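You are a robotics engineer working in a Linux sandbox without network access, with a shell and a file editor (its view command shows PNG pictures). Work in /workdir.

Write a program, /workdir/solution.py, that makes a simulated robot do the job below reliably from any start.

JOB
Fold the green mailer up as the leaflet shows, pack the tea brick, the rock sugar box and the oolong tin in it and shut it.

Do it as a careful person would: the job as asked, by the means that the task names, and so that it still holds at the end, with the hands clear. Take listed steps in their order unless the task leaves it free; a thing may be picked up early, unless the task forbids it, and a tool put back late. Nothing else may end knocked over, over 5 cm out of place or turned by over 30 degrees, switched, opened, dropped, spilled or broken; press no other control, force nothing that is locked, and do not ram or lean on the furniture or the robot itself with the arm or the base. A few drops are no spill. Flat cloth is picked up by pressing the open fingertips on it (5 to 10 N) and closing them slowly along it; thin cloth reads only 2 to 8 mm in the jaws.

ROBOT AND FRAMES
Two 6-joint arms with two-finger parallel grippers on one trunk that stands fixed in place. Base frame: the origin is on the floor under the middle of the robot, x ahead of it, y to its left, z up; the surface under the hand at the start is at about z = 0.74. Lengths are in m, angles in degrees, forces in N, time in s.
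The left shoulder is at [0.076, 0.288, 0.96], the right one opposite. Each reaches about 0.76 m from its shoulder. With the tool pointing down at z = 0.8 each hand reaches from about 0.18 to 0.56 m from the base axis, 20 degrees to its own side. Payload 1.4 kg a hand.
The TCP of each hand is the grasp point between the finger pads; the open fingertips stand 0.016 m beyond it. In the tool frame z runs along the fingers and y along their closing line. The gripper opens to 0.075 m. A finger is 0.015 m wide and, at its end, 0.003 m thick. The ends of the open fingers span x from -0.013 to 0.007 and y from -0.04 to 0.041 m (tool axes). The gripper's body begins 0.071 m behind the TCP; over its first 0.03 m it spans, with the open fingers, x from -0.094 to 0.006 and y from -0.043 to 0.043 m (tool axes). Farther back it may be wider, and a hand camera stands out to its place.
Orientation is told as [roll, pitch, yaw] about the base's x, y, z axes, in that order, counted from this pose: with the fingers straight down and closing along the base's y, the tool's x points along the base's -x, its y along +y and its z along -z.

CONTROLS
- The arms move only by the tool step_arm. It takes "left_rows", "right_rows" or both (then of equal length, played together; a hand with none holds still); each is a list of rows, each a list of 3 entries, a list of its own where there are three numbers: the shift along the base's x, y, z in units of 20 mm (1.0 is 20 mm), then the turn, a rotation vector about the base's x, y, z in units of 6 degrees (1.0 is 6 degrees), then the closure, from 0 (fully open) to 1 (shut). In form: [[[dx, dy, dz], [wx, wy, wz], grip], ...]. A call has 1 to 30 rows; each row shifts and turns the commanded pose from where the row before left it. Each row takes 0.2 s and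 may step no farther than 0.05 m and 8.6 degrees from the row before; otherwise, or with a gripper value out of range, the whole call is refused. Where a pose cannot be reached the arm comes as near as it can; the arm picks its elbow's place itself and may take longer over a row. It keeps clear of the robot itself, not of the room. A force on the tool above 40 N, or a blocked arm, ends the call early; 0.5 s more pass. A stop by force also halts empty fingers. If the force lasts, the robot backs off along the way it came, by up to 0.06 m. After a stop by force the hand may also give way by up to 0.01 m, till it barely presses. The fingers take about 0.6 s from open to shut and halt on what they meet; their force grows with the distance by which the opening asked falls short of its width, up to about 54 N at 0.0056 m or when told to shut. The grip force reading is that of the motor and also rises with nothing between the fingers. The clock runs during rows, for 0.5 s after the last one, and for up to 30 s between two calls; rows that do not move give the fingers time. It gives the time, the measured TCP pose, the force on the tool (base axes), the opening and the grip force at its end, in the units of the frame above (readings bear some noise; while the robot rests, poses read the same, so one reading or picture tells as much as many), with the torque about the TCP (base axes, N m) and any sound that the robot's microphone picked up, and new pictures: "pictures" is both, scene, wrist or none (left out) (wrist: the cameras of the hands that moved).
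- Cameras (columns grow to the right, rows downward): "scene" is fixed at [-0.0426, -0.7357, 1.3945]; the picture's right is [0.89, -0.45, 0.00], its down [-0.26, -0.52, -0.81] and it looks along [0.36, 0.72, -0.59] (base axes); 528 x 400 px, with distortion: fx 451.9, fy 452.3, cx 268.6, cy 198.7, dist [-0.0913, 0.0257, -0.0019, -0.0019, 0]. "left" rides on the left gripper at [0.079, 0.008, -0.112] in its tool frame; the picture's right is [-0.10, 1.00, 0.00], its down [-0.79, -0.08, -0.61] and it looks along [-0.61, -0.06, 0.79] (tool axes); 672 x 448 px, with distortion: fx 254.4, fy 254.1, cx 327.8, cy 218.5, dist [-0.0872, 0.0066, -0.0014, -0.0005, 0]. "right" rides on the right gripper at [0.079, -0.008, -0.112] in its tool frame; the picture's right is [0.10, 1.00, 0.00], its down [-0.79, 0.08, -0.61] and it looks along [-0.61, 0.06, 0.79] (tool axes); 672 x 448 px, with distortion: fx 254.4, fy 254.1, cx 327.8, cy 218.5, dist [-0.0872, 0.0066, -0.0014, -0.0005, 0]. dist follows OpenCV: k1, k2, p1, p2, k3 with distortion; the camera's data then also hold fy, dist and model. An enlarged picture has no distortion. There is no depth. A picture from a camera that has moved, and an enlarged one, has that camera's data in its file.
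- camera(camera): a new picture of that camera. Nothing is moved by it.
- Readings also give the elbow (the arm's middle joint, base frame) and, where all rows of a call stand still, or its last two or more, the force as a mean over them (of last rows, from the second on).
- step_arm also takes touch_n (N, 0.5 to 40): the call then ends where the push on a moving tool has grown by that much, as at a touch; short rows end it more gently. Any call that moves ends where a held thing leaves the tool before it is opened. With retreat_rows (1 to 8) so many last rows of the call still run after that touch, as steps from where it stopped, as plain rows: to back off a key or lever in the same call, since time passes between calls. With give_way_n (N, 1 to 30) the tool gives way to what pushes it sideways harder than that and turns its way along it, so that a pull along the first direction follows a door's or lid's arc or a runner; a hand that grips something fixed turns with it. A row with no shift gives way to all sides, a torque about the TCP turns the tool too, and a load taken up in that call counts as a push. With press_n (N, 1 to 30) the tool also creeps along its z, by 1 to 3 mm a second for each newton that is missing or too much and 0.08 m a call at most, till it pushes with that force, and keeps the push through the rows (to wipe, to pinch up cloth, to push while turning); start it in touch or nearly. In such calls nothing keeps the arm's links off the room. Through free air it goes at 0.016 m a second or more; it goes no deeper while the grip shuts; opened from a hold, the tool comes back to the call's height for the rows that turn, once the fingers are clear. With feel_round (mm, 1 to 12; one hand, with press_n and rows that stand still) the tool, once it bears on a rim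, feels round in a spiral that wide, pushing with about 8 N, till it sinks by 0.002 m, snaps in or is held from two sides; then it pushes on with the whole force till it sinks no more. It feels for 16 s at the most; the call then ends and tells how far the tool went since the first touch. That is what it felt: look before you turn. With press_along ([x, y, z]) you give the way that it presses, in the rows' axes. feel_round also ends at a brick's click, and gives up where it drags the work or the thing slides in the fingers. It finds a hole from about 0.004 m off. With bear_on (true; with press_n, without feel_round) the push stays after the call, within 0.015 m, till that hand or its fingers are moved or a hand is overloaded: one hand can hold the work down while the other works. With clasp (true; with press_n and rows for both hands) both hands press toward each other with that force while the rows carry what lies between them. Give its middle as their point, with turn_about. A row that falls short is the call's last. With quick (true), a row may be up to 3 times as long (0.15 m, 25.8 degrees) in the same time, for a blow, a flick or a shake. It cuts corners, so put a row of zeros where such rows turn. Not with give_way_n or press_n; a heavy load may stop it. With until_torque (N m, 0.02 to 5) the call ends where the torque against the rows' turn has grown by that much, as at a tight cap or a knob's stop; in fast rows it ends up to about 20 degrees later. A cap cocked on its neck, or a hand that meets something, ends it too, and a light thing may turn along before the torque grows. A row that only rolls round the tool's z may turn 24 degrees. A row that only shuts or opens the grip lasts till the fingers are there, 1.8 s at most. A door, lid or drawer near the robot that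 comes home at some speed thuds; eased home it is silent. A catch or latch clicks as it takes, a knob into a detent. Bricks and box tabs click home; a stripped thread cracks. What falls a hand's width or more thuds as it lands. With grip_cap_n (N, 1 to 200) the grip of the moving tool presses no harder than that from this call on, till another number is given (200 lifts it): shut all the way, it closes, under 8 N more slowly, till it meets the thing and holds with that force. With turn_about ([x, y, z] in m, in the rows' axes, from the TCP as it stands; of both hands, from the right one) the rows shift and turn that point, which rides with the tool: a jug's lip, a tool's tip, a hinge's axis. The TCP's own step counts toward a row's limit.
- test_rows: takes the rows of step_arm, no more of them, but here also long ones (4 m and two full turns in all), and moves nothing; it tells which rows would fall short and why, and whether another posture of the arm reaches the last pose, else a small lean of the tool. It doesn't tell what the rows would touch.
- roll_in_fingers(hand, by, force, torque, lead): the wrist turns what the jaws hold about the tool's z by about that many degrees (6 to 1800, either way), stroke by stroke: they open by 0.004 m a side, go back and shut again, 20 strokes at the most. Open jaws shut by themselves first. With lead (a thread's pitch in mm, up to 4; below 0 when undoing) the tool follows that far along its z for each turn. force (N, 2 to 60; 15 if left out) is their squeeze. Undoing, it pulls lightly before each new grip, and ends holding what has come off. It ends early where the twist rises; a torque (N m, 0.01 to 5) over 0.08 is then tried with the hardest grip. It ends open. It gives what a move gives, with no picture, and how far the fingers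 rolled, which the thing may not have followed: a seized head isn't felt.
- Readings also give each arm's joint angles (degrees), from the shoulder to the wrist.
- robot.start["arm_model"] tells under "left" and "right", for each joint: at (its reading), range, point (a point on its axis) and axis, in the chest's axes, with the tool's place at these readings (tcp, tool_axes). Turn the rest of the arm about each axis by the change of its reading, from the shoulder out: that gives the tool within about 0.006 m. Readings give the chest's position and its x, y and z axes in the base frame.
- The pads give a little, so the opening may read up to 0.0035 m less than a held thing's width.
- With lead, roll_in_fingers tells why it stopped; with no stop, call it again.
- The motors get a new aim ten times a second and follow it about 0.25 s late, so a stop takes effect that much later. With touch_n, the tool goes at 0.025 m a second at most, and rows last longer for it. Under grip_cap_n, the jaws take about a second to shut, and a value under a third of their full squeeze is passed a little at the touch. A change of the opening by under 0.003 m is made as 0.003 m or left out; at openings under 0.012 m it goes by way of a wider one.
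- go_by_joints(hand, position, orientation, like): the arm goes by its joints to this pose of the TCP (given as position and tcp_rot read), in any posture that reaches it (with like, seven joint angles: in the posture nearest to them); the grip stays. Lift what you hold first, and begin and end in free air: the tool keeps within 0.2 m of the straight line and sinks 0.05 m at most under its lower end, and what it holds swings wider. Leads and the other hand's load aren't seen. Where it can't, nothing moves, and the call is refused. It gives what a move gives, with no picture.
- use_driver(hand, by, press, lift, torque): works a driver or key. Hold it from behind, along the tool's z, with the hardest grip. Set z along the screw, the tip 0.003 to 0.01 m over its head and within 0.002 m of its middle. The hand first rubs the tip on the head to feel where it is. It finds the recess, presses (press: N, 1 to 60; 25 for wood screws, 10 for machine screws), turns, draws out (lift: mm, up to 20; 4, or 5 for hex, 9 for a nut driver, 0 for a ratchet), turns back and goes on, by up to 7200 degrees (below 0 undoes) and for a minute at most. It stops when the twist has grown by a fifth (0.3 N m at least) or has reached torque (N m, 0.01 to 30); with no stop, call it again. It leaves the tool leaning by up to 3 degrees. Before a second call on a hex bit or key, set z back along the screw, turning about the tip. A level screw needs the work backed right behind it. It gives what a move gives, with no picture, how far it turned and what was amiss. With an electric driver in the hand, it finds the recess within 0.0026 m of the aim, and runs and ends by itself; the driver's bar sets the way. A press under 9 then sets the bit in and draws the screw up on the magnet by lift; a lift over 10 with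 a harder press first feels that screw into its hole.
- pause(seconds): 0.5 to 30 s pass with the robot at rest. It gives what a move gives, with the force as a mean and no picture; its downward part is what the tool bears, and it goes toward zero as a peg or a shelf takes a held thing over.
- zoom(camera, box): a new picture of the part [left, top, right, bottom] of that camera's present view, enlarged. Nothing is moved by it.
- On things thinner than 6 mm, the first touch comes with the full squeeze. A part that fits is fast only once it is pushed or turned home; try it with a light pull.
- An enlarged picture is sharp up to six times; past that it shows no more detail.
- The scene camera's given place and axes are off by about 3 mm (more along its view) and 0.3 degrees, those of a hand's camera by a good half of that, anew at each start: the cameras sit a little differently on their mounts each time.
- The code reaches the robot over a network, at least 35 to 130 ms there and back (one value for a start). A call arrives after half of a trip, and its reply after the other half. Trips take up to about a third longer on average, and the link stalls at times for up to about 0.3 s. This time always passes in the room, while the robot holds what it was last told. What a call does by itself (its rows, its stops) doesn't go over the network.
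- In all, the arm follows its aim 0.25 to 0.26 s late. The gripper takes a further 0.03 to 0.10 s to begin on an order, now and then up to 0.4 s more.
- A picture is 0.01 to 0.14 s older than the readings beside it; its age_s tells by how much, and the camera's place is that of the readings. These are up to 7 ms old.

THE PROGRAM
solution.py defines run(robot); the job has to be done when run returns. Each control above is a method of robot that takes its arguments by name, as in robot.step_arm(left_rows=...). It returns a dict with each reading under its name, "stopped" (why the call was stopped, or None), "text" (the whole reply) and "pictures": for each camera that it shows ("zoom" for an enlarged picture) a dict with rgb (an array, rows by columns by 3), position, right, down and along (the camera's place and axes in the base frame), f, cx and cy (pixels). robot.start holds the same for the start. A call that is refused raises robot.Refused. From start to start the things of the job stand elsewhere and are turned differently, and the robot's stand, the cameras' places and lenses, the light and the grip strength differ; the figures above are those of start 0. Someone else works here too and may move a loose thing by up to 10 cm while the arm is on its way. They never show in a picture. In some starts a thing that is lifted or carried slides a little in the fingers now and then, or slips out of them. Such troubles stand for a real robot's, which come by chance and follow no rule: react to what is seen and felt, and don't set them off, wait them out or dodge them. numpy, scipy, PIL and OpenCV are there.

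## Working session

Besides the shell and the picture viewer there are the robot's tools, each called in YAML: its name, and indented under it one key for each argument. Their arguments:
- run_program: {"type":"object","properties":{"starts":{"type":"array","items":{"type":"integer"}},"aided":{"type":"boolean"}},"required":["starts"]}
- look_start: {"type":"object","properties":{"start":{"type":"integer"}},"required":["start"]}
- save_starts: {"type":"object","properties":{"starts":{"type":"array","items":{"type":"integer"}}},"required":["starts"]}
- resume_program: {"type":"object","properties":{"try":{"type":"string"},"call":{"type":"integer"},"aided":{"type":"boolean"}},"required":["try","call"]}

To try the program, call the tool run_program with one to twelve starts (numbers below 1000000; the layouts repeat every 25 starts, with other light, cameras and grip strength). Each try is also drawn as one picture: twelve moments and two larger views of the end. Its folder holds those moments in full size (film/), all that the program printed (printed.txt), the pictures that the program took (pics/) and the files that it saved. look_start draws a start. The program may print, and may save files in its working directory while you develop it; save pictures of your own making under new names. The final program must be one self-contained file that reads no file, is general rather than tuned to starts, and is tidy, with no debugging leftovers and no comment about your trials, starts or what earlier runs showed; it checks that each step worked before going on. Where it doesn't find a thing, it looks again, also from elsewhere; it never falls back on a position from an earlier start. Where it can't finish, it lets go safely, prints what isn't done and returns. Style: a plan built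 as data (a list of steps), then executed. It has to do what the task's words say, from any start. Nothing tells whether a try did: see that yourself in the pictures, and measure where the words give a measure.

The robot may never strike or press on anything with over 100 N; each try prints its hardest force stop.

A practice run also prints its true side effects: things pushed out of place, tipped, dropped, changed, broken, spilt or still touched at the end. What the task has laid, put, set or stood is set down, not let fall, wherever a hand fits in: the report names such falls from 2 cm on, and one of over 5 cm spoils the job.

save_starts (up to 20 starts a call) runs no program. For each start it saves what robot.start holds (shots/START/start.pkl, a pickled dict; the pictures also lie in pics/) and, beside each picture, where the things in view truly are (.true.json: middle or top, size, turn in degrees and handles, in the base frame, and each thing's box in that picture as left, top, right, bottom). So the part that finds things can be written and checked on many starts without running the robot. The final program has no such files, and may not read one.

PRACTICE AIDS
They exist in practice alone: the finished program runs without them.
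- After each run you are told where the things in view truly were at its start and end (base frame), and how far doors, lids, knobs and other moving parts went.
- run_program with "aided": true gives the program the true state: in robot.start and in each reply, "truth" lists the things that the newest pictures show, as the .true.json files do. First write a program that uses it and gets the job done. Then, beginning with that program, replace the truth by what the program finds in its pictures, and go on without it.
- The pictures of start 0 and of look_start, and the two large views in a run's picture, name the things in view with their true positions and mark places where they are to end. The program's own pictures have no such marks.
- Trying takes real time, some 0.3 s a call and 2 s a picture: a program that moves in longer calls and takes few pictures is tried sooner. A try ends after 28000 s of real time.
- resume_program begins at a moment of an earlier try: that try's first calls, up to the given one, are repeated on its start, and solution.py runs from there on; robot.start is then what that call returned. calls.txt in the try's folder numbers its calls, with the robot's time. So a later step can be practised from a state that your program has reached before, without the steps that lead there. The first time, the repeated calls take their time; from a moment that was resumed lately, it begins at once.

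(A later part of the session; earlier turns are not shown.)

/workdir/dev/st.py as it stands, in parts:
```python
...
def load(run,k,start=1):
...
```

```bash
cd /workdir && cat src/g_walls.py src/h_sides.py src/z_plan.py
```

```text
# ---------------------------------------------------------------- front and back wall

class Crease:
    """Axes at a crease of the base that runs away from the robot: x along it, y across it to the base's middle, z up.

    hand is the one outside the crease, helper the other. They are mirrored as needed, so a roll above 0
    always leans the gripper to the outside.
    """

    def __init__(self, job, panel):
        level = job.mailer.level()
        self.origin = apply(level, [*PANELS[INDEX[panel]].hinge, 0])
        inward = (level[:3, 3] - self.origin) / np.linalg.norm(level[:3, 3] - self.origin)
        self.mirror = np.sign(inward[1])
        self.axes = np.array([np.cross(inward, [0, 0, self.mirror]), inward, [0, 0, 1]]).T
        self.hand = job.rig.right if self.mirror > 0 else job.rig.left
        self.helper = job.rig.other(self.hand)

    def way(self, point, roll, pitch=-12, yaw=0, push=(0, 0, 0), grip=None, finger=0):
        """With finger, the point is that of a fingertip this far inward from the middle of the jaws."""
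        R = self.axes @ tool(roll, pitch, yaw) @ np.diag([1, self.mirror, 1])
        touch = finger * self.mirror
        return Way(pose(self.origin + self.axes @ point - touch * R[:, 1], R), self.axes @ push, grip, touch)

    def local(self, point):
        return (point - self.origin) @ self.axes

    def angle_at(self, hand):
        """How far a panel is folded that leans on this hand's fingertips."""
        _, y, z = self.local(hand.tip[:3, 3])
        return heading([-y, z - CARD / 2]) + np.degrees(FINGERTIP / np.hypot(y, z))


FINGERTIP = 3.5
ALONG = -40


def on_panel(angle, radius, x=ALONG):
    """Where fingertips touch the outer face of a panel that is folded by this angle."""
    return np.array([x, -radius * cos(angle) - FINGERTIP * sin(angle), CARD / 2 + radius * sin(angle) - FINGERTIP * cos(angle)])


def inward(angle):
    return np.array([0, sin(angle), cos(angle)])


def crease_moment(angle, rest):
    """About what a long crease resists with, in N mm."""
    return np.clip(6.5 * (angle - rest), 0, 170 + angle)


def hold_down(rig, hand, way, force):
    """Press the shut fingertips on the card."""
    rig.travel(hand, pose([0, 0, 20]) @ way.tip, SHUT)
    rig.move({hand: [way.tip, Way(way.tip, (0, 0, -force))]}, pace=10, rest=1)


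def let_up(rig, hand, height=40):
    rig.move({hand: [hand.aim, hand.aim @ pose([0, 0, -height])]})


def pinch_front(job, attempt):
    """Pinch the flat front wall between its edge and the base, and tip the gripper over to start the crease."""
    rig = job.rig
    for tip_over in (28, 42, 42, 42):
        crease = Crease(job, "front")
        hand = crease.hand
        job.stand_back(crease.helper)

        def jaw(z, roll, press=0):
            return crease.way([ALONG, 11.5, z], roll, push=[0, 0, -press], finger=FULL_OPEN / 2)

        upright = 4 if job.mailer["front"] < 5 else 0
        rig.travel(hand, jaw(22, upright).tip, OPEN)
        rig.settle(hand)
        rig.move({hand: [jaw(1, upright), jaw(1, upright, 22)]}, pace=8, rest=1)
        rig.set_grip(hand, SHUT, cap=15)
        stop = rig.move({hand: [jaw(1, -roll, 22) for roll in span(0, tip_over, 4)]}, rest=1, may_stop=True)
        if not stop:
            rig.move({hand: [jaw(1, -15, 22), jaw(1, -15, 3)]}, may_stop=True)
        rig.set_grip(hand, OPEN)
        rig.move({hand: pose([0, 0, 50]) @ hand.aim})
        rig.travel(hand, crease.way([ALONG, -120, 60], 50).tip, SHUT)
        job.look(unsure={"front": (0, 35)}, shift=6)
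        if job.mailer["front"] > 17:
            return
    raise Trouble("the front wall doesn't come up")


def tilt_base(job, attempt):
    """Hold the back wall down and raise the whole base by the front wall: that starts the back crease."""
    rig, front, back = job.rig, Crease(job, "front"), Crease(job, "back")
    hand, depth = front.hand, 2 * HALF_WIDTH
    hold_down(rig, back.hand, back.way([ALONG + 20, -16, 1], 38), 14)
    lean = job.mailer["front"] + 5
    rig.travel(hand, front.way([ALONG, -85, 20], 55).tip, SHUT)
    rig.move({hand: front.way([ALONG, -68, 4], 55)}, pace=10)
    rig.settle(hand)
    touch = on_panel(lean, 36) - [0, depth, 0]

    def raised(angle, force):
        return front.way(rx(-angle) @ touch + [0, depth, 0], np.interp(angle, [30, 100], [55, 35]), push=force * inward(angle + 8))

    rig.move({hand: [front.way([ALONG, touch[1] + depth, 4], 55), raised(0, 0)]}, pace=8)
    rig.move({hand: [raised(angle, min(angle / 7, 2)) for angle in span(0, 100, 6)]}, pace=20, rest=1)
    rig.move({hand: [raised(angle, 0) for angle in span(100, 35, 8)] + [front.way([ALONG, -70, 90], 55)]}, pace=25)

    def lowered(angle):
        return back.way(rx(angle) @ [ALONG + 20, 52, 3], np.interp(angle, [0, 70], [22, 38]))

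    rig.move({back.hand: [back.hand.aim, back.way([ALONG + 20, -8, 30], 38)]})
    rig.move({back.hand: [lowered(angle) for angle in span(75, 0, 8)]}, pace=10, rest=2)
    rig.move({back.hand: back.way([ALONG + 20, 70, 90], 22)})
    job.mailer["back"] = 50
    job.believe(job.mailer)
    job.stand_back()
    job.look(unsure={"front": (10, 45), "back": (25, 70)}, shift=15)


# where the helper holds the base (from the crease; its roll, pitch and force), and how far out the hand comes in from
WALL_WORK = {"back": (90, -44, -12, 15, 165), "front": (64, 0, 0, 18, 60)}


def press_over(job, wall, peak):
    """Push the wall over to about this angle and let it spring back. Gives the angle that it reached."""
    rig, crease, rest, radius = job.rig, Crease(job, wall), job.mailer[wall], 43
    hand, helper = crease.hand, crease.helper
    inside, roll, pitch, weight, outside = WALL_WORK[wall]
    holder = crease.way([ALONG + 20, inside, 1], roll, pitch)

    def pushed(angles, extra=0, share=1):
        forces = [share * (crease_moment(angle, rest) / radius + extra) * inward(angle) for angle in angles]
        return {hand: [crease.way(on_panel(angle, radius), np.interp(angle, [75, 150], [55, 40]),
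                                  np.interp(angle, [75, 150], [-18, -28]), push=force)
                       for angle, force in zip(angles, forces)],
                helper: [Way(holder.tip, crease.axes @ [0, -0.6 * force[1], -weight]) for force in forces]}

    start = pushed([rest - 13])[hand][0]
    job.stand_back(hand)
    hold_down(rig, helper, holder, weight)
    rig.travel(hand, pose(crease.axes @ [0, -outside, 12]) @ start.tip, SHUT)
    rig.move({hand: [pose(crease.axes @ [0, -30, 0]) @ start.tip, start]}, pace=18)
    rig.move(pushed(span(rest - 13, peak, 7)), rest=2)
    extra = 0
    for _ in range(3):
        short = peak - crease.angle_at(hand)
        tell('at %.0f extra %.1f' % (peak - short, extra))
        if short < 3:
            break
        extra += min(0.25 * short, 3)
        rig.move(pushed([peak], extra), rest=2)
    reached = crease.angle_at(hand)
    snap(f'over{SPY.n}', 180, (0, 0, 60))
    rig.move(pushed(span(peak, 62, 9), share=0.4))
    rig.move({hand: pose(crease.axes @ [0, -90, 15]) @ hand.aim, helper: holder})
    rig.move({helper: pose([0, 0, 70]) @ holder.tip})
    job.mailer[wall] = max(rest, 0.6 * reached - 10)
    job.believe(job.mailer)
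    return reached


def stand_wall(job, attempt, wall, peak, least):
    """Over-fold the wall so far that it springs back to nearly upright."""
    for _ in range(3):
        if job.mailer[wall] > least:
            return
        reached = press_over(job, wall, peak)
        job.stand_back()
        job.look(unsure={wall: (60, 100), f"left {wall} ear": (-50, 0), f"right {wall} ear": (-50, 0)}, shift=8)
        peak = min(reached + (least + 6 - job.mailer[wall]) / 0.6, 170)
    raise Trouble(f"the {wall} wall doesn't stay up")


# ---------------------------------------------------------------- ears and side walls

FACING = pose([398, 0, TABLE], rz(-90))
CARD_GRIP = 25


def front_wall_grip(mailer, x, heel, lean):
    """Jaws over the top of the front wall at x, their heel toward this end of it and raised by lean."""
    frame = mailer.frames()[INDEX["front"]]
    along, down = -heel * frame[:3, 0], frame[:3, 1]
    return pose(apply(frame, [x, -94, CARD / 2]), np.array([along, np.cross(down, along), down]).T @ ry(-lean))


def take_front_wall(job, hand, tip):
    rig, up = job.rig, -job.mailer.frames()[INDEX["front"]][:3, 1]
    rig.travel(hand, pose(48 * up) @ tip, closure(32))
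    rig.settle(hand)
    rig.move({hand: tip}, pace=15)
    rig.set_grip(hand, SHUT, CARD_GRIP)
    if not 0.4 < hand.opening < 7:
        leave_front_wall(job, hand)
        raise Trouble("the front wall isn't in the jaws")


def leave_front_wall(job, hand):
    job.rig.set_grip(hand, closure(26))
    job.rig.move({hand: pose([0, 0, 55]) @ hand.aim}, may_stop=True)


def face_robot(job, attempt):
    """Turn and shift the box by its front wall, taking a new hold where the wrist can't turn on."""
    rig = job.rig
    for _ in range(5):
        now = job.mailer.level()
        distance, angle = gap(now, FACING)
        if distance < 12 and angle < 4:
            return
        motions = [blend(now, FACING, share) @ inverse(now) for share in np.linspace(0, 1, 13)]
        choices = []
        for hand, heel, lean in product(rig.hands, (1, -1), (10, 30)):
            tip = front_wall_grip(job.mailer, -26 * heel, heel, lean)
            rooms = np.minimum.accumulate([min(hand.room(m @ tip), hand.room(pose([0, 0, 55]) @ m @ tip)) for m in motions])
            if tip[1, 3] * hand.side > -45:
                choices.append(((rooms > 4).sum(), rooms[0], hand, tip))
        count, _, hand, tip = max(choices, key=lambda choice: choice[:2])
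        if count < 2:
            raise Trouble("neither hand reaches the front wall")
        job.stand_back(rig.other(hand))
        take_front_wall(job, hand, tip)
        rig.move({hand: [pose([0, 0, 1]) @ motion @ tip for motion in motions[:count]]}, pace=15, rest=1, may_stop=True)
        leave_front_wall(job, hand)
        job.mailer.pose = motions[count - 1] @ job.mailer.pose
        job.believe(job.mailer)
        job.stand_back()
        job.look(unsure={"front": (65, 100)}, shift=12)
    raise Trouble("the box doesn't come to face the robot")


def hold_base(job, crease, inside, roll):
    """The helper holds the base down, this far from the crease."""
    holder = crease.way([-12, inside, 1], -roll, -24)
    job.stand_back(crease.hand)
    hold_down(job.rig, crease.helper, holder, 18)


def leave_base(job, crease):
    helper = crease.helper
    job.rig.move({helper: [helper.aim, pose([-10, 0, 70]) @ helper.aim]})


def fold_ear(job, attempt, side, end):
    """Push the ear round, well past square, so that it springs back to lie along the side."""
    rig, name, peak = job.rig, f"{side} {end} ear", 150
    for _ in range(3):
        rest = job.mailer[name]
        if rest > 74:
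            return
        crease, trial = Crease(job, f"{side} wall"), copy.deepcopy(job.mailer)
        hand = crease.hand

        def pushed(angle, share=1, radius=42):
            trial[name] = angle
            frame = trial.frames()[INDEX[name]]
            point = apply(frame, [-(96 + radius) * SIDE[side], 88 if end == "back" else -88, -5])
            force = share * 0.28 * crease_moment(angle, rest) / 42 * frame[:3, 2]
            pitch = np.interp(angle, [40, 150], [-10, -22]) if end == "back" else 0
            return crease.way(crease.local(point), 48, pitch, 90, push=force @ crease.axes)

        hold_base(job, crease, 108, 15)
        rig.travel(hand, pushed(rest - 12, radius=85).tip, SHUT)
        rig.settle(hand)
        rig.move({hand: [pushed(rest - 16, radius=62)] + [pushed(angle) for angle in span(rest - 18, peak, 9)]}, pace=14, rest=2)
        tell('peak'); snap(f'ear{SPY.n}', 170, (0, 0, 60))
        rig.move({hand: [pushed(angle, 0.4) for angle in span(peak, 70, 12)]}, pace=20)
        rig.move({hand: hand.aim @ pose([0, 0, -60])})
        leave_base(job, crease)
        job.mailer[name] = 0.6 * peak - 10
        job.believe(job.mailer)
        job.stand_back()
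        job.look(unsure={name: (rest - 10, 105), end: (60, 100)})
        peak = min(peak + (84 - job.mailer[name]) / 0.6, 185)
    raise Trouble(f"the {name} doesn't stay in")


def push_lid_upright(job, side):
    """This side's hand goes behind the lid's wing and draws the lid and the back wall upright."""
    crease, trial = Crease(job, f"{side} wall"), copy.deepcopy(job.mailer)

    def behind(angle, out=116):
        trial["back"] = angle
        return crease.way(crease.local(apply(trial.frames()[INDEX["lid"]], [-out * SIDE[side], 185, -4])), 62, 0, 90)

    start = max(job.mailer["back"] - 24, 48)
    job.rig.travel(crease.hand, behind(start, 160).tip, SHUT)
    job.rig.move({crease.hand: [behind(angle) for angle in span(start, 97, 8)]}, pace=16, rest=1)
    job.mailer["back"] = 90


CHAIN_ALONG = -30


def on_chain(total):
    """Where a fingertip touches the inner wall when the side's three creases are folded by this much in all."""
    def along(angle):
        return np.array([0, -cos(angle), sin(angle)])

    outer, slope = min(0.75 * total, 90), max(total, 52)
    edge = [CHAIN_ALONG, 0, CARD / 2] + 58.6 * along(outer) + 6.4 * along((outer + total) / 2) + 61.3 * along(total)
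    return edge - 22 * along(slope) - 2.5 * inward(slope)


def chain_force(total):
    """Past level, friction lets the fingertip push straight down; the jaws do the rest between them."""
    outer = min(0.75 * total, 90)
    force = 0.6 * max(crease_moment(outer, 0) / 100, crease_moment((total - outer) / 2, 0) / 38)
    return force * inward(min(total, 180)) * np.interp(total, [215, 245], [1, 0])


def roll_side(job, attempt, side):
    rig, crease = job.rig, Crease(job, f"{side} wall")
    hand, helper = crease.hand, crease.helper

    def rolled(total, opening=0):
        return crease.way(on_chain(total), np.interp(total, [60, 125, 190], [48, 22, 0]), -15, push=chain_force(total),
                          grip=closure(opening), finger=opening / 2)

    def straddled(start, end):
        return [rolled(total, on_chain(total)[1] + np.interp(total, [125, 175, 205], [30, 12, 3])) for total in span(start, end, 6)]

    rig.travel(hand, crease.way([CHAIN_ALONG, -150, 30], 48, -15).tip, SHUT)
    hold = front_wall_grip(job.mailer, 26 * SIDE[side], -SIDE[side], 40)
    take_front_wall(job, helper, hold)
    job.mailer["front"] = 89
    held = front_wall_grip(job.mailer, 26 * SIDE[side], -SIDE[side], 40)
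    rig.move({helper: Way(pose([0, 0, 42]) @ hold, (0, 0, 0.5))}, pace=15)
    under = rolled(12).tip
    rig.move({hand: [pose(crease.axes @ [0, -25, 2]) @ under, under]}, pace=12, rest=1)
    tell('under')
    rig.move({helper: [hold, Way(held, (0, 0, -12))]}, pace=10, rest=1)
    rig.move({hand: [rolled(total) for total in span(12, 125, 7)] + [rolled(125, opening) for opening in span(0, 54, 9)]
              + straddled(125, 180)}, pace=16)
    tell('180')
    if job.mailer[f"{helper.name} wall"] < 80:
        rig.move({helper: held})
        leave_front_wall(job, helper)
        push_lid_upright(job, helper.name)
    rig.move({hand: straddled(180, 245)}, pace=16, rest=1)
    tell('245 %.1f' % hand.opening)
    home = crease.way([CHAIN_ALONG, 3.2, 25], 0, -15, grip=SHUT)
    for cap in (20, 30, 45):
        rig.move({hand: home}, pace=3, rest=3, grip_cap_n=cap)
        tell('shut %.1f' % hand.opening); print(SPY.last['text'][-150:])
        if hand.opening < 11:
            break
    rig.set_grip(hand, closure(30))
    tell('open')
    ridge = crease.way([CHAIN_ALONG, 3.6, 62], 0, -15)
    rig.move({hand: [pose([0, 0, 12]) @ ridge.tip]})
    rig.set_grip(hand, SHUT)
    rig.settle(hand)
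    for f in (8, 18):
        rig.move({hand: [ridge, Way(ridge.tip, (0, 0, -f))]}, pace=8, rest=1)
        tell('ridge %s' % (hand.tip - hand.aim)[:3, 3]); print(SPY.last['text'][-150:])
    wsnap(hand, f'w{SPY.n}')
    let_up(rig, hand)
    tell('up')
    if job.mailer[f"{helper.name} wall"] >= 80:
        rig.move({helper: held})
        leave_front_wall(job, helper)
    else:
        let_up(rig, helper, 50)
    for name in ("wall", "top", "inner"):
        job.mailer[f"{side} {name}"] = 90
    job.believe(job.mailer)
    job.stand_back()
    job.look(unsure={"front": (65, 100), "back": (55, 100)}, shift=8)


# ---------------------------------------------------------------- the plan

Step = namedtuple("Step", "what action settings", defaults=({},))
TRIES = 3

# roll, pitch and yaw of the tool, the camera's distance, and how far beyond the blank's middle it looks
FIRST_LOOKS = [(5, -15, 0, 380, 0), (10, 12, 0, 260, -60), (48, 0, 0, 340, -20), (-12, -20, -35, 290, 50),
               (25, 0, 65, 290, 0), (30, -10, -70, 280, 0)]

SECOND_LOOKS = [(50, -12, 0, 220, -40), (55, 0, 0, 300, 40), (20, -12, 0, 200, 20), (-25, -15, 0, 240, -60),
                (0, -32, 0, 260, 80), (0, 5, 0, 210, -60), (15, -15, 80, 240, 0), (15, -5, -80, 240, 0)]

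PLAN = [
    Step("find the flat mailer", find_blank),
    Step("gauge the arms", gauge_arms, dict(postures=FIRST_LOOKS)),
    Step("lay the blank straight", lay_blank),
    Step("gauge the arms at the work spot", gauge_arms, dict(postures=SECOND_LOOKS)),
    Step("start the front crease", pinch_front),
    Step("start the back crease", tilt_base),
    Step("stand the back wall up", stand_wall, dict(wall="back", peak=147, least=72)),
    Step("stand the front wall up", stand_wall, dict(wall="front", peak=155, least=83)),
    Step("turn the front to the robot", face_robot),
    *[Step(f"fold the {side} {end} ear in", fold_ear, dict(side=side, end=end)) for side in HANDS for end in ("back", "front")],
    Step("square the back wall", lambda job, attempt: None),
    *[Step(f"roll the {side} side wall over", roll_side, dict(side=side)) for side in HANDS[::-1]],
]


def perform(job, step):
    for attempt in range(TRIES):
        try:
            step.action(job, attempt, **step.settings)
            return True
        except Trouble as trouble:
            print(f"{step.what}: {trouble}")
    return False


def run(robot):
    job = Job(robot)
    for k, step in enumerate(PLAN):
        if not perform(job, step):
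            print("Not done:", "; ".join(later.what for later in PLAN[k:]))
            return
```

```bash
cd /workdir && cat dev/hooks.py dev/build.py dev/t.py dev/st.py dev/clr.py dev/mont.py dev/mock.py
```

```text
# ================================================================ DEV HOOKS
import pickle, base64, time, traceback
from PIL import Image
np.set_printoptions(precision=1, suppress=True, linewidth=200)
TN = {'front': 'front wall', 'back': 'back wall', 'lid': 'lid', 'flap': 'tuck flap'}
for _s in ('left', 'right'):
    TN.update({_s + ' front ear': _s + ' front ear', _s + ' back ear': _s + ' back ear', _s + ' wall': _s + ' outer wall',
               _s + ' top': _s + ' wall top', _s + ' inner': _s + ' inner wall', _s + ' wing': _s + ' lid wing'})
SHORT = {n: ''.join(w[0] for w in n.split()).upper() if ' ' in n else n[:2] for n in TN}
for _s in 'lr': SHORT[('left' if _s == 'l' else 'right') + ' wing'] = _s.upper() + 'G'


class Spy:
    def __init__(s, robot, n):
        s.r, s.n, s.start, s.Refused, s.T, s.fresh = robot, n, robot.start, robot.Refused, {}, set()
        s.take(robot.start)

    def take(s, rep):
        s.last = rep
        t = rep.get('truth') or []
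        t = t['things'] if isinstance(t, dict) else t
        s.fresh = {x['name'].replace('green mailer ', '') for x in t}
        s.T.update({x['name'].replace('green mailer ', ''): x for x in t})

    def __getattr__(s, name):
        def call(**kw):
            s.n += 1
            rep = getattr(s.r, name)(**kw)
            s.take(rep)
            x = [f'{k}: {v}' for k, v in rep.items() if ('reach' in k or k == 'stopped' or 'sound' in k or 'heard' in k) and v]
            if x: print(f'  #{s.n}', *[y[:110] for y in x])
            return rep
        return call


def angs(m): return ' '.join(f'{SHORT[n]}={m[n]:.0f}' for n in TN if abs(m[n]) > .9)
def where(m): return f'@{m.pose[0,3]:.1f},{m.pose[1,3]:.1f},{m.yaw:.1f}'


def true_mailer():
    T = SPY.T
    m = copy.deepcopy(JOB.mailer)
    if 'green mailer' in T:
        g = T['green mailer']
        m.pose = pose([g['centre'][0] * 1e3, g['centre'][1] * 1e3, TABLE], rz(g['yaw']))
        m.tilt = g['tilt']
    for n, t in TN.items():
        if t in T: m[n] = T[t]['now']
    return m


def tell(tag=''):
    if 'green mailer' in SPY.T:
        m = true_mailer()
        stale = [SHORT[n] for n, t in TN.items() if t not in SPY.fresh]
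        print(f'#{SPY.n} {tag} T{where(m)} t{m.tilt} {angs(m)}', ('~' + ','.join(stale)) if 0 < len(stale) < 7 else '~' * bool(stale))
    else:
        print(f'#{SPY.n} {tag}')


def snap(name, half=170, at=(0, 0, 30)):
    sc = SPY.camera(camera='scene')['pictures']['scene'] if 'scene' not in CAMS else CAMS['scene']
    CAMS['scene'] = sc
    v = View(sc, camera_pose(sc), (1, 1)); p = apply(JOB.mailer.level(), at); u = v.pixels(p)
    h = half * sc['f'] / np.linalg.norm(p - v.pose[:3, 3])
    r = SPY.zoom(camera='scene', box=[int(max(0, u[0] - h)), int(max(0, u[1] - h * .75)), int(min(528, u[0] + h)), int(min(400, u[1] + h * .75))])
    Image.fromarray(np.clip(r['pictures']['zoom']['rgb'] * 1.3, 0, 255).astype(np.uint8)).save(name + '.png')


def wsnap(hand, name, box=(148, 20, 508, 260)):
    r = SPY.zoom(camera=hand.name, box=list(box))
    Image.fromarray(np.clip(r['pictures']['zoom']['rgb'] * 1.3, 0, 255).astype(np.uint8)).save(name + '.png')


CAMS = {}
USE_TRUTH = False
_look, _solve = Job.look, solve_arms


def solve_arms(rounds):
    r = _solve(rounds); print('arms', *[v[0] for v in r[0].values()], 'misfit %.2f' % r[2], len(rounds[-1][1])); return r


def dev_look(self, *a, **k):
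    if 'MOCK' in globals():
        for n, (lo, hi) in (k.get('unsure') or {}).items(): self.mailer[n] = (lo + hi) / 2 if not lo <= self.mailer[n] <= hi or self.mailer[n] == 0 else self.mailer[n]
        for n in ('front', 'back'):
            if self.mailer[n] > 70: self.mailer[n] = 88
        return self.believe(self.mailer)
    before = copy.deepcopy(self.mailer)
    log = []
    view = self.rig.view
    self.rig.view = lambda *b, **c: log.append(view(*b, **c)) or log[-1]
    try:
        fit = _look(self, *a, **k)
    except Trouble:
        if not USE_TRUTH: raise
        fit = None; print('LOOK FAILED')
    finally:
        del self.rig.view
        t = true_mailer() if 'green mailer' in SPY.T else None
        pickle.dump(dict(before=vars(before), args=(k.get('unsure'), k.get('shift', 4)), truth=t and vars(t), views=[(v.picture, v.pose, v.doubt, v.blind > 0) for v in log]), open(f'look{SPY.n}.pkl', 'wb'))
    if t and fit:
        m = fit.mailer
        bad = ' '.join(f'{SHORT[n]}:{m[n]:.0f}/{t[n]:.0f}' for n in TN if abs(m[n] - t[n]) > 3 or n in (k.get('unsure') or {}))
        print(f'#{SPY.n} look s{fit.support} m{fit.misfit:.2f} d', (m.pose - t.pose)[:2, 3], '%.1f' % wrap(m.yaw - t.yaw), bad)
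    if USE_TRUTH:
        if fit and np.linalg.norm((fit.mailer.pose - t.pose)[:2, 3]) < 20: t.pose = fit.mailer.pose
        self.believe(t)
    return fit


Job.look = dev_look


def freeze(job, k):
    d = {key: v for key, v in vars(job).items() if key not in ('rig', 'mailer', 'rounds')}
    return dict(k=k, n=SPY.n, job=d, mailer=vars(job.mailer), hands=[dict(vars(h), way=tuple(h.way)) for h in job.rig.hands],
                rounds=[(b, [tuple(s) for s in ss]) for b, ss in job.rounds], T=SPY.T)


def run(robot):
    global SPY, JOB
    st = pickle.loads(base64.b64decode(RESUME)) if RESUME else None
    SPY = Spy(robot, st['n'] if st else 0)
    if st:
        fake = dict(position=[0, 0, 0], right=[1, 0, 0], down=[0, 1, 0], along=[0, 0, 1])
        SPY.start = dict(SPY.pause(seconds=0.5), pictures=dict(left=fake, right=fake))
    JOB = job = Job(SPY)
    first = 0
    if st:
        first = st['k']; vars(job).update(st['job']); vars(job.mailer).update(st['mailer'])
        for h, d in zip(job.rig.hands, st['hands']): vars(h).update(d, way=Way(*d['way']))
        job.rounds = [(b, [Sighting(*s) for s in ss]) for b, ss in st['rounds']]
        SPY.T = st['T'] | SPY.T
        job.believe(job.mailer)
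    if 'patch' in globals(): patch(job)
    for k, step in list(enumerate(PLAN))[first:LAST]:
        t0 = time.process_time()
        try:
            ok = perform(job, step)
        except Exception:
            print(traceback.format_exc()[-700:]); ok = False
        tell(f'[{k}] {step.what} ({time.process_time() - t0:.0f}s) {where(job.mailer)} {angs(job.mailer)} |')
        if not ok:
            print('FAILED at', k, step.what); break
        pickle.dump(freeze(job, k + 1), open(f'st{k + 1}.pkl', 'wb'))
"""build.py [-f] [-r RUN STEP] [-l LAST] [extra.py]  -> solution.py"""
import sys,glob,pickle,base64
a=sys.argv[1:];s=''.join(open(f).read() for f in sorted(glob.glob('/workdir/src/*.py')))
if '-f' not in a:
    res=None;last=None
    if '-r' in a:
        i=a.index('-r');d=glob.glob(f'/workdir/runs/{a[i+1]}*')[0];b=open(f'{d}/st{a[i+2]}.pkl','rb').read()
        res=base64.b64encode(b).decode();print('try',d.split('/')[-1],'call',pickle.loads(b)['n'])
    if '-l' in a: last=int(a[a.index('-l')+1])
    s+=open('/workdir/dev/hooks.py').read()+f'\nRESUME={res!r}\nLAST={last}\n'
    for f in a:
        if f.endswith('.py'): s+=open(f).read()
compile(s,'solution.py','exec');open('/workdir/solution.py','w').write(s)
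USE_TRUTH=True
"""from st import * ; job=load(RUN,K): offline job with the saved state and a mock robot."""
import sys,pickle,glob,numpy as np,subprocess,runpy,os
def load(run,k,start=1):
    subprocess.run(['python3','/workdir/dev/build.py','-r',run,str(k),'dev/t.py'],cwd='/workdir')
    a=sys.argv;sys.argv=['mock.py']
    M=runpy.run_path('/workdir/dev/mock.py');sys.argv=a
    G=M['run'].__globals__
    G['LAST']=0
    M['run'](M['Mock'](start))
    return G['JOB'],G
"""Signed clearance between gripper and card panels (dev)."""
import numpy as np
from scipy.spatial import ConvexHull
class Clear:
    def __init__(s,G):
        s.G=G;g=np.mgrid[-224:225:2.5,-117:285:2.5].reshape(2,-1).T;k=G['panel_at'](g)
        s.flat,s.k=g[k>=0],k[k>=0];s.cache={}
    def card(s,m):
        F=m.frames()[s.k];return np.einsum('nij,nj->ni',F[:,:3,:2],s.flat)+F[:,:3,2]*1.35+F[:,:3,3]
    def parts(s,opening):
        G=s.G;o=round(opening)
        if o not in s.cache:
            P=[j for p in G['FINGER'] for j in G['jaws'](p,o)]+G['PALM'];s.cache[o]=(P,[np.unique(np.round(ConvexHull(p).equations,5),axis=0) for p in P])
        return s.cache[o]
    def __call__(s,m,tip,opening=0,skip=(),pts=None):
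        G=s.G;P,E=s.parts(opening);p=G['apply'](G['inverse'](tip),s.card(m) if pts is None else pts)
        d=np.array([(p@e[:,:3].T+e[:,3]).max(1) for e in E])-1.35
        out={}
        for i,pn in enumerate(G['PANELS']):
            if pn.name not in skip:
                dd=d[:,s.k==i];j=dd.min(1).argmin();out[pn.name]=(dd[j].min(),'ffFFPMC'[j])
        if 'table' not in skip: out['table']=(min(G['apply'](tip,q)[:,2].min() for q in P[2:])-740,'t')
        return out
    def show(s,o,lim=8): return ' '.join(f'{n}:{v:.0f}{c}' for n,(v,c) in sorted(o.items(),key=lambda x:x[1][0]) if v<lim)
    def pair(s,a,oa,b,ob):
        G=s.G;Pa,_=s.parts(oa);_,Eb=s.parts(ob)
        p=G['apply'](G['inverse'](b)@a,np.vstack([G['filled'](q) for q in Pa]))
        return min((p@e[:,:3].T+e[:,3]).max(1).min() for e in Eb), np.linalg.norm(G['apply'](a,[-43,0,-136])-G['apply'](b,[-43,0,-136]))
import sys
from PIL import Image
def mont(files,out='/workdir/view/a.png',cols=3,scale=1):
    ims=[Image.open(f).convert('RGB') for f in files]
    ims=[i.resize((int(i.width*scale),int(i.height*scale)),Image.LANCZOS) for i in ims]
    w=max(i.width for i in ims);h=max(i.height for i in ims)
    W=Image.new('RGB',(w*min(cols,len(ims)),h*((len(ims)+cols-1)//cols)))
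    for k,i in enumerate(ims): W.paste(i,(w*(k%cols),h*(k//cols)))
    W.save(out)
if __name__=='__main__':
    mont(sys.argv[3:],cols=int(sys.argv[1]),scale=float(sys.argv[2]))
"""mock.py K : run solution.py on a perfect kinematic robot with drawn pictures (no physics)."""
import sys,pickle,os,json,glob,numpy as np
from scipy.spatial.transform import Rotation as Rot
import runpy
NS=runpy.run_path('/workdir/solution.py');globals().update({k:v for k,v in NS.items() if not k.startswith('__')});run.__globals__['MOCK']=True
class Mock:
    class Refused(Exception): pass
    def __init__(s,k):
        s.start=pickle.load(open(f'/workdir/shots/{k}/start.pkl','rb'));s.H={h:Hand(h,s.start) for h in HANDS}
        s.T={h:s.H[h].reading for h in HANDS};s.g={h:0 for h in HANDS};s.rows=0;s.pics=0
        s.things={x['name']:x for f in glob.glob(f'/workdir/shots/{k}/pics/*.true.json') for x in json.load(open(f))['things']}
        if RESUME:
            for h,d in zip(HANDS,pickle.loads(base64.b64decode(RESUME))['hands']): s.T[h]=d['command'];s.g[h]=d['way'][2]
    def rep(s):
        r={'stopped':None,'text':''}
        for h in HANDS:
            r[h+'_position']=s.T[h][:3,3]/1e3;r[h+'_tcp_rot']=Rot.from_matrix(s.T[h][:3,:3]@DOWN).as_euler('xyz',degrees=True)
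            r[h+'_gripper_width']=max(.075*(1-s.g[h]),.002);r[h+'_ft_force']=np.zeros(3)
        return r
    def step_arm(s,**k):
        for i in range(30):
            for h in HANDS:
                R=k.get(h+'_rows',[])
                if i<len(R):
                    d,w,s.g[h]=R[i];s.rows+=1
                    if np.linalg.norm(d)>2.5 or np.linalg.norm(w)*6>8.6: print('ROW TOO LONG',h,i,R[i])
                    s.T[h]=pose(s.T[h][:3,3]+20*np.array(d),turn(6*np.array(w))@s.T[h][:3,:3])
                    if joints_for(h,s.T[h])[1]<-1: print('LIMIT',h,joints_for(h,s.T[h]))
            d=np.linalg.norm(apply(s.T['left'],[-44,0,-120])-apply(s.T['right'],[-44,0,-120]))
            if CHECK and i<len(k.get('left_rows',k.get('right_rows'))): s.check()
            if d<135 and i<len(k.get('left_rows',k.get('right_rows'))): print('CLOSE %.0f'%d,end=' ')
        return s.rep()
    def camera(s,camera):
        s.pics+=1;c=dict(s.start['pictures'][camera])
        if camera!='scene':
            W=s.T[camera]@s.H[camera].eye;c.update(position=W[:3,3]/1e3,right=W[:3,0],down=W[:3,1],along=W[:3,2])
        if DRAW:
            g=s.things['green mailer'];m=Mailer(pose([g['centre'][0]*1e3,g['centre'][1]*1e3,TABLE],rz(g['yaw'])))
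            v=View(c,camera_pose(c),(1,1));im=np.full(c['rgb'].shape,170,np.uint8)
            for p,F in zip(PANELS,m.frames()):
                o=np.array([(*q[:2],CARD) for q in p.outline]);o=np.vstack([np.linspace(a,b,8) for a,b in zip(o,np.roll(o,-1,0))])
                cv2.fillPoly(im,[np.round(v.pixels(apply(F,o))*8).astype(np.int32)],(40,100,60),cv2.LINE_AA,3)
            c['rgb']=im
        return {'pictures':{camera:c}}
    def zoom(s,**k): return {'pictures':{'zoom':s.start['pictures']['scene']}}
    def __getattr__(s,n): return lambda **k:s.rep()
CHECK=False
DRAW=not RESUME;MOCK=True
os.chdir('/tmp')
for k in sys.argv[1:]:
    m=Mock(int(k));run(m);print('rows',m.rows,'pics',m.pics)
```

```bash
cd /workdir && cat runs/038_start1/printed.txt | tail -30; echo ------; cat runs/039_start1/printed.txt | tail -40; ls runs/039_start1 runs/039_start1/film runs/038_start1
```

```text
#354 under T@408.0,-6.0,-96.0 t22 fr=61 ba=83 li=-3 LFE=83 LBE=92 LG=-1 RFE=83 RBE=74 ~li,fl,LI,LG,RG
#357 down T@410.0,-5.0,-96.0 t0 fr=89 ba=83 li=-3 LFE=83 LBE=92 LG=-1 RFE=83 RBE=74 RW=6 RT=3 RI=2 ~li,fl,LI,LG,RG
#358 to 60 [1.  0.6 1.9] T@410.0,-5.0,-96.0 t0 fr=89 ba=81 li=-3 LFE=83 LBE=92 LG=-1 RFE=85 RBE=76 RW=43 RT=10 RI=9 ~li,fl,LT,LI,LG
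#359 to 125 [ 2.  -0.2 -0.8] T@410.0,-5.0,-96.0 t0 fr=89 ba=79 li=-3 LFE=83 LBE=92 LG=-1 RFE=90 RBE=90 RW=90 RT=17 RI=13 ~li,fl,LT,LI,LG
#361 open T@410.0,-5.0,-96.0 t0 fr=89 ba=79 li=-3 LFE=83 LBE=92 LG=-1 RFE=90 RBE=91 RW=90 RT=24 RI=12 ~li,fl,LT,LI,LG
#362 to 180 [1.5 4.8 0.4] 54 T@410.0,-5.0,-96.0 t0 fr=89 ba=80 li=-3 LFE=83 LBE=92 LG=-1 RFE=89 RBE=90 RW=87 RT=71 RI=17 ~li,fl,LT,LI,LG
#366 left T@410.0,-5.0,-96.0 t0 fr=89 ba=80 li=-3 LFE=83 LBE=92 LG=-1 RFE=89 RBE=90 RW=87 RT=73 RI=16 ~fl,LW,LT,LI,LG
#368 upright T@407.0,-4.0,-94.0 t0 fr=89 ba=92 li=-2 LFE=83 LBE=92 LG=2 RFE=89 RBE=89 RW=84 RT=78 RI=14 ~fl,LFE,LW,LT,LI
#369 to 225 [-2.1 -4.2 -8. ] 38 T@406.0,-9.0,-94.0 t0 fr=89 ba=91 li=-2 LFE=83 LBE=92 LG=2 RFE=89 RBE=90 RW=88 RT=98 RI=42 ~fl,LFE,LW,LT,LI
#371 to 250 [ -6.2 -10.8  -5.2] 25 T@403.0,-14.0,-94.0 t0 fr=89 ba=91 li=-2 LFE=83 LBE=92 LG=2 RFE=90 RBE=90 RW=89 RT=98 RI=62 ~fl,LFE,LW,LT,LI
#373 shut 22.8 T@403.0,-14.0,-94.0 t0 fr=89 ba=91 li=-2 LFE=83 LBE=92 LG=2 RFE=90 RBE=90 RW=89 RT=93 RI=69 ~fl,LFE,LW,LT,LI
#375 down 22.5 T@403.0,-14.0,-94.0 t0 fr=89 ba=91 li=-2 LFE=83 LBE=92 LG=2 RFE=90 RBE=90 RW=89 RT=93 RI=70 ~fl,LFE,LW,LT,LI
#376 hard 19.5 T@403.0,-14.0,-94.0 t0 fr=89 ba=91 li=-2 LFE=83 LBE=92 LG=2 RFE=90 RBE=90 RW=90 RT=81 RI=84 ~fl,LFE,LW,LT,LI
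#379 open T@406.0,-9.0,-95.0 t0 fr=89 ba=91 li=-1 LFE=83 LBE=92 LG=2 RFE=90 RBE=90 RW=90 RT=70 RI=108 ~fl,LFE,LW,LT,LI
#386 look s638 m0.21 d [-10.   -7.6] -0.7 fr:87/89 ba:92/91 RFE:82/90 RBE:75/90 RT:89/70 RI:90/108
#386 [14] roll the right side wall over (2s) @396.0,-16.6,-94.7 fr=89 ba=91 li=-1 LFE=83 LBE=92 LG=2 RFE=90 RBE=90 RW=90 RT=70 RI=108 | T@406.0,-9.0,-94.0 t0 fr=89 ba=91 li=-1 LFE=83 LBE=92 LG=2 RFE=90 RBE=90 RW=90 RT=70 RI=108 ~fr,ba,li,LBE,RBE
------
#352 under T@407.0,-6.0,-96.0 t22 fr=60 ba=83 li=-3 LFE=83 LBE=92 LG=-1 RFE=83 RBE=74 ~li,fl,LI,LG,RG
#355 180 T@410.0,-4.0,-96.0 t0 fr=90 ba=80 li=-3 LFE=83 LBE=92 LG=-1 RFE=89 RBE=88 RW=84 RT=78 RI=14 ~li,fl,LT,LI,LG
#361 245 28.5 T@406.0,-2.0,-93.0 t0 fr=90 ba=90 li=-1 LFE=83 LBE=92 LG=2 RFE=90 RBE=90 RW=89 RT=98 RI=49 ~fl,LFE,LW,LT,LI
#362 shut 18.9 T@406.0,-1.0,-93.0 t0 fr=90 ba=90 li=-1 LFE=83 LBE=92 LG=2 RFE=90 RBE=90 RW=89 RT=96 RI=64 ~fl,LFE,LW,LT,LI
 a turn about the tool's z of: [70.0, -170.0]
chest position: [0.0001, 0.0001, 0.9599]
chest axes: [[1.0, 0.0, 0.0], [0.0, 1.0, 0.0], [0.0, 0.0, 1.0]]
#363 shut 18.9 T@406.0,-1.0,-93.0 t0 fr=90 ba=90 li=-1 LFE=83 LBE=92 LG=2 RFE=90 RBE=90 RW=89 RT=96 RI=66 ~fl,LFE,LW,LT,LI
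 a turn about the tool's z of: [70.0, -170.0]
chest position: [0.0001, 0.0001, 0.9599]
chest axes: [[1.0, 0.0, 0.0], [0.0, 1.0, 0.0], [0.0, 0.0, 1.0]]
#364 shut 18.6 T@406.0,-1.0,-93.0 t0 fr=90 ba=90 li=-1 LFE=83 LBE=92 LG=2 RFE=90 RBE=90 RW=89 RT=94 RI=67 ~fl,LFE,LW,LT,LI
rn about the tool's z of: [70.0, -170.0]
chest position: [-0.0, 0.0001, 0.9599]
chest axes: [[1.0, 0.0, 0.0001], [0.0, 1.0, 0.0], [-0.0001, 0.0, 1.0]]
#365 open T@406.0,-2.0,-93.0 t0 fr=90 ba=90 li=-1 LFE=83 LBE=92 LG=2 RFE=90 RBE=90 RW=89 RT=92 RI=58 ~fl,LFE,LW,LT,LI
#370 ridge [-0.4  6.2 -6. ] T@392.0,0.0,-90.0 t11 fr=90 ba=90 LFE=83 LBE=92 LG=4 RFE=90 RBE=90 RW=89 RT=90 RI=73 ~ba,LFE,LW,LT,LI
t the tool's z of: [70.0, -170.0]
chest position: [-0.0, 0.0001, 0.9599]
chest axes: [[1.0, 0.0, 0.0001], [0.0, 1.0, 0.0001], [-0.0001, -0.0001, 1.0]]
#371 ridge [ -7.2   4.7 -17.6] T@391.0,1.0,-90.0 t6 fr=90 ba=90 li=-2 LFE=83 LBE=92 LG=1 RFE=90 RBE=90 RW=90 RT=87 RI=77 ~ba,LFE,LW,LT,LI
rn about the tool's z of: [70.0, -170.0]
chest position: [-0.0, 0.0001, 0.9599]
chest axes: [[1.0, 0.0, 0.0002], [0.0, 1.0, 0.0], [-0.0002, 0.0, 1.0]]
#373 up T@388.0,-13.0,-93.0 t10 fr=90 ba=91 li=-1 LFE=83 LBE=92 LG=2 RFE=90 RBE=90 RW=89 RT=75 RI=97 ~fl,LFE,LW,LT,LI
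LOOK FAILED
#379 [14] roll the right side wall over (2s) @379.0,-137.0,-87.0 fr=90 ba=91 li=-2 LFE=83 LBE=92 LG=1 RFE=90 RBE=90 RW=90 RT=71 RI=103 | T@379.0,-137.0,-87.0 t38 fr=90 ba=91 li=-2 LFE=83 LBE=92 LG=1 RFE=90 RBE=90 RW=90 RT=71 RI=103 ~LW,LT,LI,LG,RBE
roll the left side wall over: the front wall isn't in the jaws
roll the left side wall over: the front wall isn't in the jaws
roll the left side wall over: the front wall isn't in the jaws
#405 [15] roll the left side wall over (0s) @379.0,-137.0,-87.0 fr=90 ba=91 li=-2 LFE=83 LBE=92 LG=1 RFE=90 RBE=90 RW=90 RT=71 RI=103 | T@445.0,-151.0,-107.0 t76 fr=92 ba=82 li=-2 LFE=82 LBE=92 LG=1 RFE=88 RBE=90 RW=45 RT=52 RI=61 ~li,fl,LG,RBE,RG
FAILED at 15 roll the left side wall over
runs/038_start1:
calls.txt
film
film.png
look386.pkl
pics
printed.txt
solution.py
st15.pkl
under354.png
w359.png
w362.png
w369.png
w371.png
w373.png
w376.png
w379.png

runs/039_start1:
calls.txt
film
film.png
look379.pkl
pics
printed.txt
solution.py
st15.pkl
w371.png

runs/039_start1/film:
00_815s.png
01_815s.png
02_815s.png
03_815s.png
04_859s.png
05_859s.png
06_892s.png
07_892s.png
08_940s.png
09_940s.png
10_941s.png
11_941s.png
```

```bash
cd /workdir && python3 dev/mont.py 2 0.9 runs/038_start1/w369.png runs/038_start1/w373.png runs/038_start1/w376.png runs/038_start1/w379.png && python3 - <<'E'
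import pickle
d=pickle.load(open('/workdir/shots/1/start.pkl','rb'))
print([k for k in d])
print(d['text'][:3000])
E
```

```text
['stopped', 'text', 'time', 'left_position', 'left_tcp_rot', 'left_ft_force', 'left_wrist_torque', 'left_gripper_width', 'left_finger_force', 'left_joint angles', 'left_elbow', 'right_position', 'right_tcp_rot', 'right_ft_force', 'right_wrist_torque', 'right_gripper_width', 'right_finger_force', 'right_joint angles', 'right_elbow', 'chest position', 'chest axes', 'pictures', 'arm_model']
time: 0.0
left_position: [0.2702, 0.0424, 0.9976]
left_tcp_rot: [0.1, -0.1, 0.0]
left_ft_force: [0.7, -0.3, -0.3]
left_wrist_torque: [0.0, 0.03, -0.04]
left_gripper_width: 0.075
left_finger_force: 0.1
left_joint angles: [45.5, 20.2, 0.0, 76.6, 83.1, 90.1, 45.5]
left_elbow: [0.138, 0.2209, 1.208]
right_position: [0.3235, -0.2268, 0.973]
right_tcp_rot: [0.3, -0.1, -0.1]
right_ft_force: [0.4, 0.5, 0.8]
right_wrist_torque: [0.02, -0.02, 0.01]
right_gripper_width: 0.075
right_finger_force: 0.1
right_joint angles: [13.3, 9.4, 0.0, 96.0, 74.4, 89.7, 13.4]
right_elbow: [0.1211, -0.2851, 1.2201]
chest position: [0.0001, 0.0001, 0.9599]
chest axes: [[1.0, -0.0002, 0.0], [0.0002, 1.0, 0.0], [0.0, 0.0, 1.0]]
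```

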